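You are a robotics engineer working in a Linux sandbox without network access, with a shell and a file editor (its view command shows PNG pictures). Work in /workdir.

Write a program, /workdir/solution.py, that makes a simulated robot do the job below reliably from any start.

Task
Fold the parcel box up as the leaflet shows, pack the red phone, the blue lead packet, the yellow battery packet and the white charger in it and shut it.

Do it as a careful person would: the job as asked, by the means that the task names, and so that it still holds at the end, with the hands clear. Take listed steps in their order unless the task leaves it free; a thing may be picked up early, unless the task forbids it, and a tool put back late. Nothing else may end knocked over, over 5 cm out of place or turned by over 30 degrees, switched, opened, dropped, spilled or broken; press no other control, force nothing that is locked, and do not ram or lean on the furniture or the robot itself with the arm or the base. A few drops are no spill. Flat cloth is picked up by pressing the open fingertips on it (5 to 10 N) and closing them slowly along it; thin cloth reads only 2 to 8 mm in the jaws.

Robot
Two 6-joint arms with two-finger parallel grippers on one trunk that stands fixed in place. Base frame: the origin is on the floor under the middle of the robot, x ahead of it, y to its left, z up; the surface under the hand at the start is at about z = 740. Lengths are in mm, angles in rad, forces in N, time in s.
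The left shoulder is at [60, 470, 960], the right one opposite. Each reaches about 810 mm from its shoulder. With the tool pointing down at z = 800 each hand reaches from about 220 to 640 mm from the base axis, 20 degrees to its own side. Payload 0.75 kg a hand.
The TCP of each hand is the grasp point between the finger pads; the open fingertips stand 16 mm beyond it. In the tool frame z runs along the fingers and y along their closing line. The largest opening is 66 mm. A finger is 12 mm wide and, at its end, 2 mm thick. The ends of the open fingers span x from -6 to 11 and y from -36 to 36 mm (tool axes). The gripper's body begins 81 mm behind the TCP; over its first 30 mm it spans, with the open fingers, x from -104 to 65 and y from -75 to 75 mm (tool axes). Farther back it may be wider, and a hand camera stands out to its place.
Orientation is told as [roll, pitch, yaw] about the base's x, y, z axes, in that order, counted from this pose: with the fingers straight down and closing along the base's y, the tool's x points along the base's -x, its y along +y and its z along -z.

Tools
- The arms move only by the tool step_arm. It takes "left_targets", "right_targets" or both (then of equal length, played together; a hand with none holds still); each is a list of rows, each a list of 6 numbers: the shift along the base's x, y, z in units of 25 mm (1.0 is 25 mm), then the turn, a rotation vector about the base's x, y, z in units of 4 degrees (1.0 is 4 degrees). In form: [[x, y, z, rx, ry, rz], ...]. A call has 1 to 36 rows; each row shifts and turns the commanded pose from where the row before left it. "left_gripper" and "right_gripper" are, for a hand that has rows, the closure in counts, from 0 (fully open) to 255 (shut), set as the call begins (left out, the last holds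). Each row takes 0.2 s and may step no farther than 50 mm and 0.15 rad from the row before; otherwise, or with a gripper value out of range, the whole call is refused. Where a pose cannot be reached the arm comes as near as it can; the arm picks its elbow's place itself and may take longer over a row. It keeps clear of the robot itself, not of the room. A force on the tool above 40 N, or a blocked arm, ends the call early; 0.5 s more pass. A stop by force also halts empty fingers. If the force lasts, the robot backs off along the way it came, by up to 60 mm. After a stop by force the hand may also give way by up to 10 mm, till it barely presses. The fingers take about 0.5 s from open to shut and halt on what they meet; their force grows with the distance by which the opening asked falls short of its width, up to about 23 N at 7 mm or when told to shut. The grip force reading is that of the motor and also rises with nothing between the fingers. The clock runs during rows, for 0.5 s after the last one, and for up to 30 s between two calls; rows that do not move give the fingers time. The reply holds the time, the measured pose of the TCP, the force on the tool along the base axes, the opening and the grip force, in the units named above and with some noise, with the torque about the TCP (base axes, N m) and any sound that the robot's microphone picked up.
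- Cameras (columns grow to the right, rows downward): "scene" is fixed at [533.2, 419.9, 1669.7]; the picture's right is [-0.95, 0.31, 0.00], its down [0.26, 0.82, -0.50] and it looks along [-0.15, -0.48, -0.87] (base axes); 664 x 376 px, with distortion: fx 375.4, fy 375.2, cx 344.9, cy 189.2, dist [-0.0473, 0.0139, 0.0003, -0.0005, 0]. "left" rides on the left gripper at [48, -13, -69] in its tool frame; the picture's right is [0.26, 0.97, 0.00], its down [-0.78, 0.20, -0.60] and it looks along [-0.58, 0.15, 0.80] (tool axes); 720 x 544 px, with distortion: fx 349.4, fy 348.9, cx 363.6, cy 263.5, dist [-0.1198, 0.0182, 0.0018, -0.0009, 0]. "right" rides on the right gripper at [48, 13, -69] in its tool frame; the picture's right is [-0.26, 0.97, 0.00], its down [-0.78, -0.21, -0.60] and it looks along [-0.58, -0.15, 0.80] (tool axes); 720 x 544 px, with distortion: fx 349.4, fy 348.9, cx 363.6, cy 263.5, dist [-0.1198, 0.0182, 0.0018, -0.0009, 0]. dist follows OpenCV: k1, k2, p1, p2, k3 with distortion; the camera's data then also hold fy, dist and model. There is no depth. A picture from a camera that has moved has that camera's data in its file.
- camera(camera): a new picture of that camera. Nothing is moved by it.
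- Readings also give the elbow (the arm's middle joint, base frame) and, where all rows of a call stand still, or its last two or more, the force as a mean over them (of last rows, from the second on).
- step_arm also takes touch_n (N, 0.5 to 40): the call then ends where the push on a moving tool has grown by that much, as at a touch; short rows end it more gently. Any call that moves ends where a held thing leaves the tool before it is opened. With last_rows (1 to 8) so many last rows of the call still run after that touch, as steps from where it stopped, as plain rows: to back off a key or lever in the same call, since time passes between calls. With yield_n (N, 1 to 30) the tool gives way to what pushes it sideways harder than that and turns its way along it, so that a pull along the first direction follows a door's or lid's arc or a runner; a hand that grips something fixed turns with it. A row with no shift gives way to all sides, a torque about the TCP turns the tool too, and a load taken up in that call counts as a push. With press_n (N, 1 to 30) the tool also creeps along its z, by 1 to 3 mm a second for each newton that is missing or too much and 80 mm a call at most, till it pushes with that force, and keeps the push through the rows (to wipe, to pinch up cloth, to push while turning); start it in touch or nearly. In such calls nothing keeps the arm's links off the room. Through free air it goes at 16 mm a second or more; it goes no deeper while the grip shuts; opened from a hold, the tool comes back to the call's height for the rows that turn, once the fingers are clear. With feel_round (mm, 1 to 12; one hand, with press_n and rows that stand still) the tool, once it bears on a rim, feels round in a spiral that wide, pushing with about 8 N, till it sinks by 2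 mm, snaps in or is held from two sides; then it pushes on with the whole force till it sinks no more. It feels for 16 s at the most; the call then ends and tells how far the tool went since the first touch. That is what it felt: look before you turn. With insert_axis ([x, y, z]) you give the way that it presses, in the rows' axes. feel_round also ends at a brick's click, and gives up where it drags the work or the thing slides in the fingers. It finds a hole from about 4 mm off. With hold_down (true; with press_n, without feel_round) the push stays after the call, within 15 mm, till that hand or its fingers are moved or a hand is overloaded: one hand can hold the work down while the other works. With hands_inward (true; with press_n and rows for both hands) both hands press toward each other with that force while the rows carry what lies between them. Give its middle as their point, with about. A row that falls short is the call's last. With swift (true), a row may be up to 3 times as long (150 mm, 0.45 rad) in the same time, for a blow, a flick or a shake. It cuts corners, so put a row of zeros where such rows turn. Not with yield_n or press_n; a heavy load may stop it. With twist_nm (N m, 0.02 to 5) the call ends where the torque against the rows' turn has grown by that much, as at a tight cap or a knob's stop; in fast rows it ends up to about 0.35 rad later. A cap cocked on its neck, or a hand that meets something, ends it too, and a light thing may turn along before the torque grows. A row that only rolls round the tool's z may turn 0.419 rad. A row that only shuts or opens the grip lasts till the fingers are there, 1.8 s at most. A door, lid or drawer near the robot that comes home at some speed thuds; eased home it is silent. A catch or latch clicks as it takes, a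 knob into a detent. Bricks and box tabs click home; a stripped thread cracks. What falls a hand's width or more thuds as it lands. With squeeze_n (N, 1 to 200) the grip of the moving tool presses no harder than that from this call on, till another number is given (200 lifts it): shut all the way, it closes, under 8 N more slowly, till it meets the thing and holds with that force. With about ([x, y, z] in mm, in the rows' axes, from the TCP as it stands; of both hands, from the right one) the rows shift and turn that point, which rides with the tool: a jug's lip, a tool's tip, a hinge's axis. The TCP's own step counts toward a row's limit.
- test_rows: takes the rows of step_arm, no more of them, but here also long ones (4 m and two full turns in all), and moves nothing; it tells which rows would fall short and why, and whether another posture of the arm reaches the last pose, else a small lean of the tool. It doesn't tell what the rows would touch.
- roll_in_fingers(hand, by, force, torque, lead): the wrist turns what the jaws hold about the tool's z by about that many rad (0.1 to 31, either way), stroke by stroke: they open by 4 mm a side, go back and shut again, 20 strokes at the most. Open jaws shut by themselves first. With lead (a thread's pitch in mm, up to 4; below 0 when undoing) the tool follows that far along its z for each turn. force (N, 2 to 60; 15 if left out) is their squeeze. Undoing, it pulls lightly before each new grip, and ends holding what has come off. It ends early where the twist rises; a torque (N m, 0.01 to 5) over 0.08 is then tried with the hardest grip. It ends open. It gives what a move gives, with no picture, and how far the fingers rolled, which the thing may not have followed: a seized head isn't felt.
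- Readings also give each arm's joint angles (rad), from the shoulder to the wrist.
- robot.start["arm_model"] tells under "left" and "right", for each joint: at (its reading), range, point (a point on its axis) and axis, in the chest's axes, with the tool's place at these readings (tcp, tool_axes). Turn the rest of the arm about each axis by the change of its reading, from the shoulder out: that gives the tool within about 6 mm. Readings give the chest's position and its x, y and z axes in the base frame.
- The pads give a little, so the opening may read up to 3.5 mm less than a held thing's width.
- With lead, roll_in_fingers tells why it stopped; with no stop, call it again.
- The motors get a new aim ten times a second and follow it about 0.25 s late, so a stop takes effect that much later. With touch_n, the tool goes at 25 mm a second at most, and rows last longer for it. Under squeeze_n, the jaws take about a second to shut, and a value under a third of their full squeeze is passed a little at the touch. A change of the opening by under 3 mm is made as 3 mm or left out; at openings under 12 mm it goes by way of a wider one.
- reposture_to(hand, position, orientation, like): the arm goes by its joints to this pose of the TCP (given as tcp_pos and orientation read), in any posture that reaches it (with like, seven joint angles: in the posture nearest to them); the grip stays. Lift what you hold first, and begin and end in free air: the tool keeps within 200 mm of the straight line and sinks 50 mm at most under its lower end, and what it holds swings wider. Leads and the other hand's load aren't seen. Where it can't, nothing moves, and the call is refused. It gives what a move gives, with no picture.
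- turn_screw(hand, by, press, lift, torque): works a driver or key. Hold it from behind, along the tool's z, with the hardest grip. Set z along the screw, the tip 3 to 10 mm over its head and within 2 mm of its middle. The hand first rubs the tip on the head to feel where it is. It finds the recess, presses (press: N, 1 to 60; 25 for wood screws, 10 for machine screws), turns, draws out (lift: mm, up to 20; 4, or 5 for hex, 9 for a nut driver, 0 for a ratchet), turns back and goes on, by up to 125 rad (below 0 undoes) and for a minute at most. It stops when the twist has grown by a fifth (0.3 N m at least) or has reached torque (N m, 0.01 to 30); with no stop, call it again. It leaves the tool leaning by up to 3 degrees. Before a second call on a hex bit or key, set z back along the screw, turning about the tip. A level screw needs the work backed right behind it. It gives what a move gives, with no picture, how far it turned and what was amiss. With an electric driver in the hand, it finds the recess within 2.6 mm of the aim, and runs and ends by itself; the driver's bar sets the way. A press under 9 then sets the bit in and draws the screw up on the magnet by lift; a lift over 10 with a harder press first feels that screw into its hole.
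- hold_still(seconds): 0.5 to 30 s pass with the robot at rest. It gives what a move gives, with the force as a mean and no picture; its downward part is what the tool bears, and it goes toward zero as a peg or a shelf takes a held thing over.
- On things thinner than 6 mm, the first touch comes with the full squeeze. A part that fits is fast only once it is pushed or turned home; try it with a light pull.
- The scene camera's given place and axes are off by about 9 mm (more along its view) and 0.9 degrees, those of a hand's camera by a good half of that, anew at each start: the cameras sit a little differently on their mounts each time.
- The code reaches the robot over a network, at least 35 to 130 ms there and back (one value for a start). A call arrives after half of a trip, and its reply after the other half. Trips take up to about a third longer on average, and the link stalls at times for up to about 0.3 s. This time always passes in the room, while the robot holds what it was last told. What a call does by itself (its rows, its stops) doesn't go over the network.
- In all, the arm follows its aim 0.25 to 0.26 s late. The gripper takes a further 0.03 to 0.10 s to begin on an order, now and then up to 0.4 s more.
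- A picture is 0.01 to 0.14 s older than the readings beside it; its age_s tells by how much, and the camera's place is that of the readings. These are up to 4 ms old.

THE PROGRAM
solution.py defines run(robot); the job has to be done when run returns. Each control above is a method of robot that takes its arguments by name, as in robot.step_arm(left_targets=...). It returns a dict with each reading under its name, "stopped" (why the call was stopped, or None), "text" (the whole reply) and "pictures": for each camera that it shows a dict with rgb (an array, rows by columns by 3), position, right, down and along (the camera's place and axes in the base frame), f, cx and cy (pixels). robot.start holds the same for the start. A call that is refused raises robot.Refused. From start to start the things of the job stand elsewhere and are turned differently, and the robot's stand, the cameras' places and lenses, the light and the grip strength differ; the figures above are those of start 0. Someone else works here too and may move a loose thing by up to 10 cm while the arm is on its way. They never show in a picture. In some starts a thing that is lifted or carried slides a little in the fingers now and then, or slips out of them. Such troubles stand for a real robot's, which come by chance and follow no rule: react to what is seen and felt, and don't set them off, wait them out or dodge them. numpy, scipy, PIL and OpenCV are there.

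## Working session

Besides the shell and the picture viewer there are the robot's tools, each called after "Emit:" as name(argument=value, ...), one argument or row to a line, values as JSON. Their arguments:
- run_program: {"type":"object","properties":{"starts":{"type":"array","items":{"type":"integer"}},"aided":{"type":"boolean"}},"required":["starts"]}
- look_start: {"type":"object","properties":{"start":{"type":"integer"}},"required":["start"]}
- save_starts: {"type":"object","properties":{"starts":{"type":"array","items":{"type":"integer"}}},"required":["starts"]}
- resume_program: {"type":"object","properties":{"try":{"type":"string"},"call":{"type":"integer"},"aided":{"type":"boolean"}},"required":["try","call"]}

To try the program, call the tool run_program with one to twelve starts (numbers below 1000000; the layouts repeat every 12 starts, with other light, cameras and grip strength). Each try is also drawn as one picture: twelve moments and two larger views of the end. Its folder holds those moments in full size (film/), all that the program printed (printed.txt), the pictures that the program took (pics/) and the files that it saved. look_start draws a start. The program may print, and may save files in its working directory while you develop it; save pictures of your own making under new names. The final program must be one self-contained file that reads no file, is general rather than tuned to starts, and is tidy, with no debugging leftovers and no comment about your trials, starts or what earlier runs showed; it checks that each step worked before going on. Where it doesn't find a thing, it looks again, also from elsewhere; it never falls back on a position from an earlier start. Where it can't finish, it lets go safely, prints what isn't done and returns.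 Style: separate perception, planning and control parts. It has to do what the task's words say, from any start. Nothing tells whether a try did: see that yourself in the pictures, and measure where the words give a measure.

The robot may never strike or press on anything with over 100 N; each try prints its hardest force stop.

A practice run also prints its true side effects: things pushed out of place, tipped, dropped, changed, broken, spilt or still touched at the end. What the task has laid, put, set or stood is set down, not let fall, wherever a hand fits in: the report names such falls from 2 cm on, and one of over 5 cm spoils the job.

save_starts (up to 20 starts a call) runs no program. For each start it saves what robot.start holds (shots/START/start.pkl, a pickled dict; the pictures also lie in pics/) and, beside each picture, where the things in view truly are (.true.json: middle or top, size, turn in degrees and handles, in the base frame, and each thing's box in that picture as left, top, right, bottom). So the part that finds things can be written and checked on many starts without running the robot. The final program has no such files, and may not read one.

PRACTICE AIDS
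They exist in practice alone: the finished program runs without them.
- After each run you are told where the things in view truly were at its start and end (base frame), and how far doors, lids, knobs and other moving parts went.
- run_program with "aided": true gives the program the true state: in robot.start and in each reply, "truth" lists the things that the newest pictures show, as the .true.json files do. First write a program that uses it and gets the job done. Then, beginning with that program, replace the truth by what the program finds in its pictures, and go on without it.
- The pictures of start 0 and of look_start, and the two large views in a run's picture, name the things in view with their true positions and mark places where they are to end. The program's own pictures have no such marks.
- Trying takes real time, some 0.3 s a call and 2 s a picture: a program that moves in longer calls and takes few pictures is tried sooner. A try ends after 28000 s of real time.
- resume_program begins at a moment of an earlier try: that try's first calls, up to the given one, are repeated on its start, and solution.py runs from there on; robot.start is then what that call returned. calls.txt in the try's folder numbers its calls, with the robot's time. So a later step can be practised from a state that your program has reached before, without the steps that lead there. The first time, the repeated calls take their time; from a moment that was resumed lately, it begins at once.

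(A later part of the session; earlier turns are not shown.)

View /workdir/w/a.png

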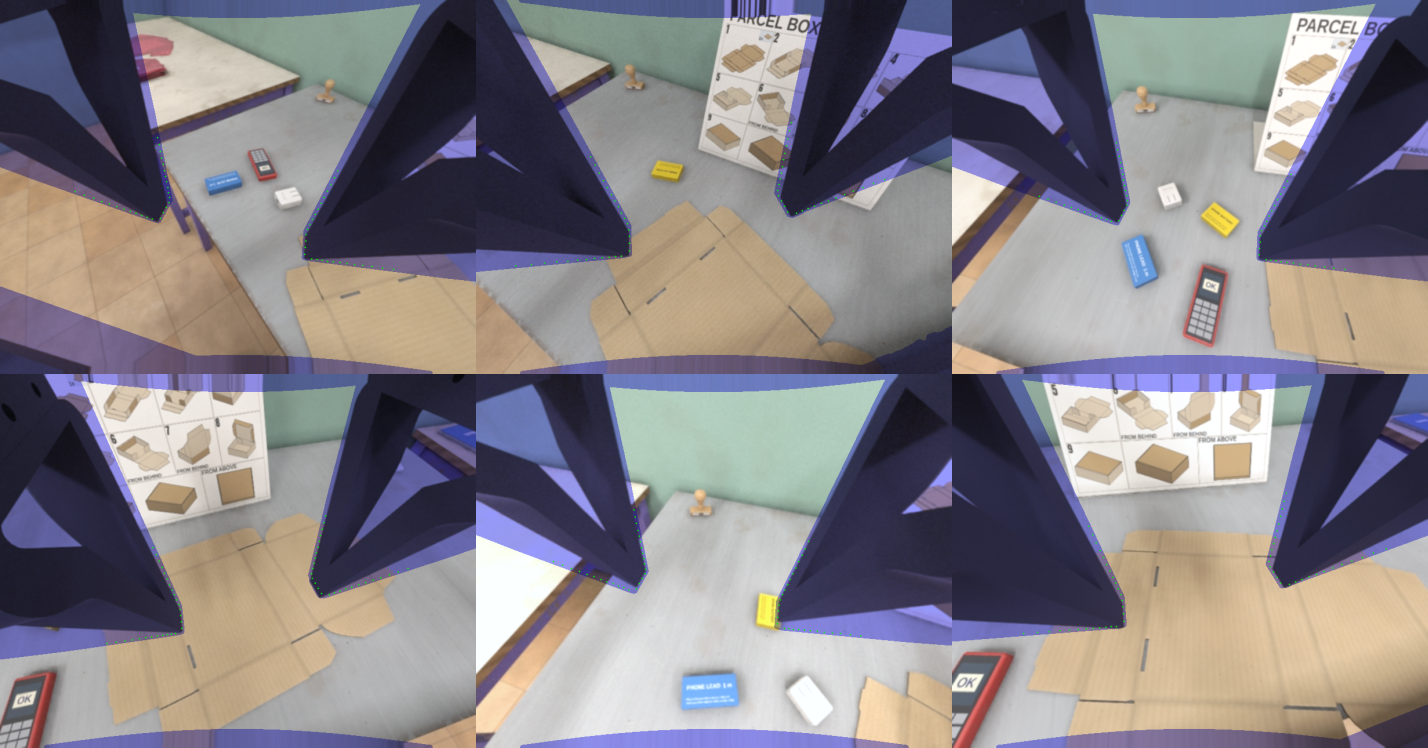

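```bash
cd /workdir; ls; ls src dev w; wc -l src/*.py dev/*.py
```

```text
dev
pics
runs
shots
solution.py
src
start0
w
dev:
__pycache__
cam.py
clear.py
close_ok.py
ctl.py
dry.py
flatfit.py
kin.py
lib.py
sheet.py

src:
a_model.py
b_perception.py

w:
a.png
b.png
c1.py
c2.py
c3.py
c4.py
f1.py
fit_050_start3.pkl
fit_050_start9.pkl
fits.pkl
mosaic.png
o1.txt
o2.txt
ov.py
s1.py
t1.py
t2.py
t3.py
  310 src/a_model.py
  537 src/b_perception.py
   21 dev/cam.py
   23 dev/clear.py
   21 dev/close_ok.py
  415 dev/ctl.py
   19 dev/dry.py
   58 dev/flatfit.py
   45 dev/kin.py
   19 dev/lib.py
   12 dev/sheet.py
 1480 total
```

```bash
cd /workdir; cat src/a_model.py
```

```text
"""Folds a flat parcel box with two arms, packs four things in it and shuts it.

Parts: models (arms, hands, box, things), perception, planning, control, and the job itself.
Lengths are in mm, forces in N, joint angles in rad, hinge and tool angles in degrees.

Box frame: origin on the table under the middle of the base, x across, y toward the lid, z up.
Tip frame: the tool frame moved forward to the fingertips.
"""
import itertools
import re
from collections import namedtuple

import cv2
import numpy as np
from scipy import ndimage
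from scipy.spatial import ConvexHull
from scipy.spatial.transform import Rotation


# ======================================================================================
# Models
# ======================================================================================

class Trouble(Exception):
    """A step cannot be done as planned."""


Pose = namedtuple("Pose", "p R")
UP = np.array([0.0, 0.0, 1.0])
TABLE = 740.0


def turn(vector):
    return Rotation.from_rotvec(vector).as_matrix()


def turn_vector(R):
    return Rotation.from_matrix(R).as_rotvec()


def about(axis, angle):
    """Rotation(s) by angle (rad) about the coordinate axis 0, 1 or 2."""
    c, s = np.cos(angle), np.sin(angle)
    i, j = (axis + 1) % 3, (axis + 2) % 3
    R = np.zeros(np.shape(angle) + (3, 3))
    R[..., axis, axis] = 1
    R[..., i, i] = R[..., j, j] = c
    R[..., j, i], R[..., i, j] = s, -s
    return R


def pitch(degrees):
    return about(1, np.radians(degrees))


def yaw(degrees):
    return about(2, np.radians(degrees))


def cos_sin(degrees):
    return np.cos(np.radians(degrees)), np.sin(np.radians(degrees))


def wrap(degrees):
    return (degrees + 180) % 360 - 180


def rotate(R, v):
    return (R @ np.asarray(v, float)[..., None])[..., 0]


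def compose(a, b):
    return Pose(a.p + rotate(a.R, b.p), a.R @ b.R)


def place(pose, points):
    """Points given in a pose's frame, told in the outer frame."""
    return np.asarray(points, float) @ np.swapaxes(pose.R, -1, -2) + pose.p[..., None, :]


def on_table(spot, height=TABLE):
    """The frame(s) of a thing that lies at spot = (x, y, yaw)."""
    spot = np.asarray(spot, float)
    return Pose(np.stack([spot[..., 0], spot[..., 1], np.full(spot.shape[:-1], height)], -1), yaw(spot[..., 2]))


class Solid:
    """A convex body: its corners, its face planes, and points spread along its edges."""

    def __init__(self, corners, spacing=8.0):
        self.corners = np.array(corners, float)
        planes = ConvexHull(self.corners).equations
        self.planes = planes[np.unique(planes.round(4) + 0.0, axis=0, return_index=True)[1]]
        touches = np.abs(self.corners @ self.planes[:, :3].T + self.planes[:, 3]) < 1e-3
        points, tangents, faces, edges = [], [], [], []
        for a, b in itertools.combinations(range(len(self.corners)), 2):
            shared = np.flatnonzero(touches[a] & touches[b])
            span = self.corners[b] - self.corners[a]
            length = np.linalg.norm(span)
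            if len(shared) == 2 and length > 5:
                count = max(1, int(length / spacing))
                points += [self.corners[a] + span * (k + 0.5) / count for k in range(count)]
                tangents += [span / length] * count
                faces += [shared] * count
                edges += [a * 32 + b] * count
        self.points, self.tangents, self.faces, self.edges = map(np.array, (points, tangents, faces, edges))

    def outline(self, eye):
        """Which edge points lie on the silhouette, seen from eye (in the body's frame)."""
        facing = self.planes[:, :3] @ eye + self.planes[:, 3] > 0
        return facing[self.faces[:, 0]] != facing[self.faces[:, 1]]

    def hit(self, eye, rays):
        """How far along each ray the body begins (inf where it is missed)."""
        rate = rays @ self.planes[:, :3].T
        t = -(self.planes[:, :3] @ eye + self.planes[:, 3]) / np.where(np.abs(rate) < 1e-9, 1e-9, rate)
        enter = np.where(rate < 0, t, -np.inf).max(1)
        leave = np.where(rate >= 0, t, np.inf).min(1)
        return np.where((enter < leave) & (enter > 0), enter, np.inf)

    def distance(self, points):
        """A lower bound of the points' distance from the body."""
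        return (points @ self.planes[:, :3].T + self.planes[:, 3]).max(-1)


def block(low, high, spacing=8.0):
    return Solid(list(itertools.product(*zip(low, high))), spacing)


# ---- arms ----

SIDES = ("left", "right")
OTHER = {"left": "right", "right": "left"}
HANDED = {"left": -1.0, "right": 1.0}
SHOULDER = {"left": np.array([60.0, 470, 960]), "right": np.array([60.0, -470, 960])}
JOINT_LOW = np.array([-3.054, -1.815, 0.035, -3.054, 0.0, -3.054])
JOINT_HIGH = np.array([3.054, 1.2217, 3.1067, 3.054, 2.199, 3.054])
JOINT_AXES = (2, 1, 1, 2, 1, 2)
LINKS = np.array([[0, 0, 0], [59.5, 0, 300], [0, 0, 200], [0, 0, 100], [0, 0, 104.8], [0, 0, 111]])
TIP_AHEAD = 16.0
DOWN = np.diag([-1.0, 1, -1])

# An arm's calibration: how the real arm differs from the one that the readings assume.
ZEROS, FOOT, FOOT_TILT, LENGTHS = slice(0, 6), slice(6, 9), slice(9, 11), slice(11, 14)
CAMERA, CAMERA_TURN, REST, REST_TURN = slice(14, 17), slice(17, 20), slice(20, 23), slice(23, 26)
CALIBRATION_SIGMA = np.r_[0.02, 0.015, 0.015, 0.05, 0.05, 0.05, [3.5] * 3, [0.007] * 2, [1.0] * 3,
                          [3.5] * 3, [0.006] * 3, [0.8] * 3, [0.002] * 3]
AS_READ = np.zeros(26)


def arm_chain(side, q, calibration=AS_READ):
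    """The tip's pose, and each joint's place and axis."""
    links = LINKS.copy()
    links[[1, 2, 5], 2] += calibration[LENGTHS]
    p, R = SHOULDER[side] + calibration[FOOT], turn(np.r_[calibration[FOOT_TILT], 0])
    places, axes = [], []
    for angle, axis, link in zip(q + calibration[ZEROS], JOINT_AXES, links):
        sign = HANDED[side] if axis == 2 else 1
        places.append(p)
        axes.append(sign * R[:, axis])
        R = R @ about(axis, sign * angle)
        p = p + R @ link
    return Pose(p + calibration[REST], turn(calibration[REST_TURN]) @ R), np.array(places), np.array(axes)


def tip_pose(side, q, calibration=AS_READ):
    return arm_chain(side, q, calibration)[0]


def jacobian(side, q):
    tip, places, axes = arm_chain(side, q)
    return np.vstack([np.cross(axes, tip.p - places).T, axes.T])


def joints_for(side, pose, calibration=AS_READ):
    """Joint readings, elbow up and wrist bent down, that put the tip at the pose(s); nan out of reach."""
    foot = turn(np.r_[calibration[FOOT_TILT], 0])
    R = foot.T @ turn(-calibration[REST_TURN]) @ pose.R
    upper, fore, hand = np.array([300, 300, 215.8]) + calibration[LENGTHS]
    wrist = (pose.p - calibration[REST] - calibration[FOOT] - SHOULDER[side]) @ foot - hand * R[..., 2]
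    crank, upper = np.arctan2(LINKS[1, 0], upper), np.hypot(LINKS[1, 0], upper)
    bend = ((wrist ** 2).sum(-1) - upper ** 2 - fore ** 2) / (2 * upper * fore)
    bend = np.arccos(np.where(np.abs(bend) < 1, bend, np.nan))
    swing = np.arctan2(wrist[..., 1], wrist[..., 0])
    slope = np.arctan2(np.hypot(wrist[..., 0], wrist[..., 1]), wrist[..., 2])
    lift = slope - np.arctan2(fore * np.sin(bend), upper + fore * np.cos(bend)) - crank
    M = np.swapaxes(about(2, swing) @ about(1, lift + bend + crank), -1, -2) @ R
    s = HANDED[side]
    return np.stack([s * swing, lift, bend + crank, s * np.arctan2(M[..., 1, 2], M[..., 0, 2]),
                     np.arccos(np.clip(M[..., 2, 2], -1, 1)), s * np.arctan2(M[..., 2, 1], -M[..., 2, 0])],
                    -1) - calibration[ZEROS]


# ---- hands (tip frame) ----

OPEN = 66.0
TIP_BACK, TIP_FRONT, TIP_MIDDLE = -3.5, 8.5, 2.5
# Cross sections of a finger: depth behind the tip, x from, x to, y from, y to (y from its pad outward).
FINGER_SECTIONS = ((0, TIP_BACK, TIP_FRONT, 0, 2), (40, -17, 21.5, 2.8, 18), (88, -30, 36, 5, 36))
HAND_BODY = [block((-30, -75, -122), (30, 75, -88)), block((-105, -21, -148), (-30, 21, -100)),
             block((30, -28, -107), (62, 28, -85)), block((-30, -30, -216), (30, 30, -122))]
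DECK = block((-200, -610, 770), (195, 610, 833), 200)


def finger(sign, sections, spacing=8.0):
    return Solid([(x, sign * y, -depth) for depth, *span in sections for x in span[:2] for y in span[2:]], spacing)


FINGER_ENDS = {sign: finger(sign, FINGER_SECTIONS[:2], 3.0) for sign in (-1, 1)}
FINGER_ROOTS = {sign: finger(sign, FINGER_SECTIONS[1:]) for sign in (-1, 1)}


def finger_pose(tip, sign, width):
    return Pose(tip.p + tip.R[:, 1] * sign * width / 2, tip.R)


def hand_bodies(tip, width):
    """The hand as (solid, pose) pairs, fingers first."""
    fingers = [(part[sign], finger_pose(tip, sign, width)) for sign in (-1, 1) for part in (FINGER_ENDS, FINGER_ROOTS)]
    return fingers + [(solid, tip) for solid in HAND_BODY]


# ---- the box (flat, in the box frame) ----

CARD = 2.6
SIDE_X, SIDE_LENGTH, EAR_Y = 101.5, 55.1, 78.3
FRONT_Y, TOP_Y, INNER_Y, INNER_EDGE = -81.7, -136.7, -143.3, -196.2
BACK_Y, LID_Y, FLAP_Y, FLAP_EDGE = 81.6, 136.8, 290.5, 339.0
WING_X, WING_LENGTH = 98.0, 47.5

Panel = namedtuple("Panel", "parent hinge axis solid")


def panel(parent, hinge, outward, outline):
    solid = Solid([(x, y, z) for x, y in outline for z in (0, CARD)])
    return Panel(parent, np.r_[hinge, CARD / 2], np.cross(np.r_[outward, 0], UP), solid)


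def strip(half_width, near, far, far_half_width=None):
    tapered = far_half_width or half_width
    return [(-half_width, near), (half_width, near), (tapered, far), (-tapered, far)]


def side_name(sx):
    return "right side" if sx > 0 else "left side"


def wing_name(sx):
    return "right wing" if sx > 0 else "left wing"


def ear_name(sx, sy):
    return f"{'right' if sx > 0 else 'left'} {'back' if sy > 0 else 'front'} ear"


def box_panels():
    ear = [(105, EAR_Y), (154.7, EAR_Y), (154.7, 118), (144, 137.5), (105, 137.5)]
    wing = [(WING_X, 143), (108, 144.5), (117, 150.5), (126.5, 161), (136.5, 177.5), (145.5, 197),
            (145.5, 266.5), (WING_X, 283.5)]
    panels = {
        "base": panel(None, (0, 0), (0, 1), strip(SIDE_X, FRONT_Y, BACK_Y)),
        "front wall": panel("base", (0, FRONT_Y), (0, -1), strip(102.8, FRONT_Y, TOP_Y)),
        "wall top": panel("front wall", (0, TOP_Y), (0, -1), strip(96.7, TOP_Y, INNER_Y)),
        "inner wall": panel("wall top", (0, INNER_Y), (0, -1), strip(96.7, INNER_Y, INNER_EDGE)),
        "back wall": panel("base", (0, BACK_Y), (0, 1), strip(102.8, BACK_Y, LID_Y)),
        "lid": panel("back wall", (0, LID_Y), (0, 1), strip(WING_X, LID_Y, FLAP_Y)),
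        "flap": panel("lid", (0, FLAP_Y), (0, 1), strip(94, FLAP_Y, FLAP_EDGE, 82)),
    }
    for sx in (1, -1):
        side = [(sx * x, y) for x in (SIDE_X, SIDE_X + SIDE_LENGTH) for y in (-EAR_Y, EAR_Y)]
        panels[side_name(sx)] = panel("base", (sx * SIDE_X, 0), (sx, 0), side)
        panels[wing_name(sx)] = panel("lid", (sx * WING_X, 0), (sx, 0), [(sx * x, y) for x, y in wing])
        for sy in (1, -1):
            panels[ear_name(sx, sy)] = panel(side_name(sx), (0, sy * EAR_Y), (0, sy), [(sx * x, sy * y) for x, y in ear])
    return panels


PANELS = box_panels()
HINGES = [name for name in PANELS if name != "base"]


def panel_poses(angles, frame=Pose(np.zeros(3), np.eye(3))):
    """Where each flat panel is carried by the hinge angles (a dict; those left out are flat)."""
    poses = {"base": frame}
    for name in HINGES:
        parent, hinge, axis, _ = PANELS[name]
        R = turn(axis * np.radians(angles.get(name, 0.0)))
        poses[name] = compose(poses[parent], Pose(hinge - R @ hinge, R))
    return poses


def carried_by(hinge):
    """The panels that turn with a hinge."""
    names = [hinge]
    for name in HINGES:
        if PANELS[name].parent in names:
            names.append(name)
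    return names


# ---- the things to pack: width, length and height, and their place in the box ----

Thing = namedtuple("Thing", "size berth")
THINGS = {
    "blue lead packet": Thing((42, 85, 20), (-3, 5)),
    "red phone": Thing((49, 112, 17), (52, 5)),
    "yellow battery packet": Thing((44, 66, 16), (-53, 37)),
    "white charger": Thing((40, 52, 24), (-53, -28)),
}
THING_SOLIDS = {name: block((-w / 2, -l / 2, 0), (w / 2, l / 2, h)) for name, ((w, l, h), _) in THINGS.items()}
```

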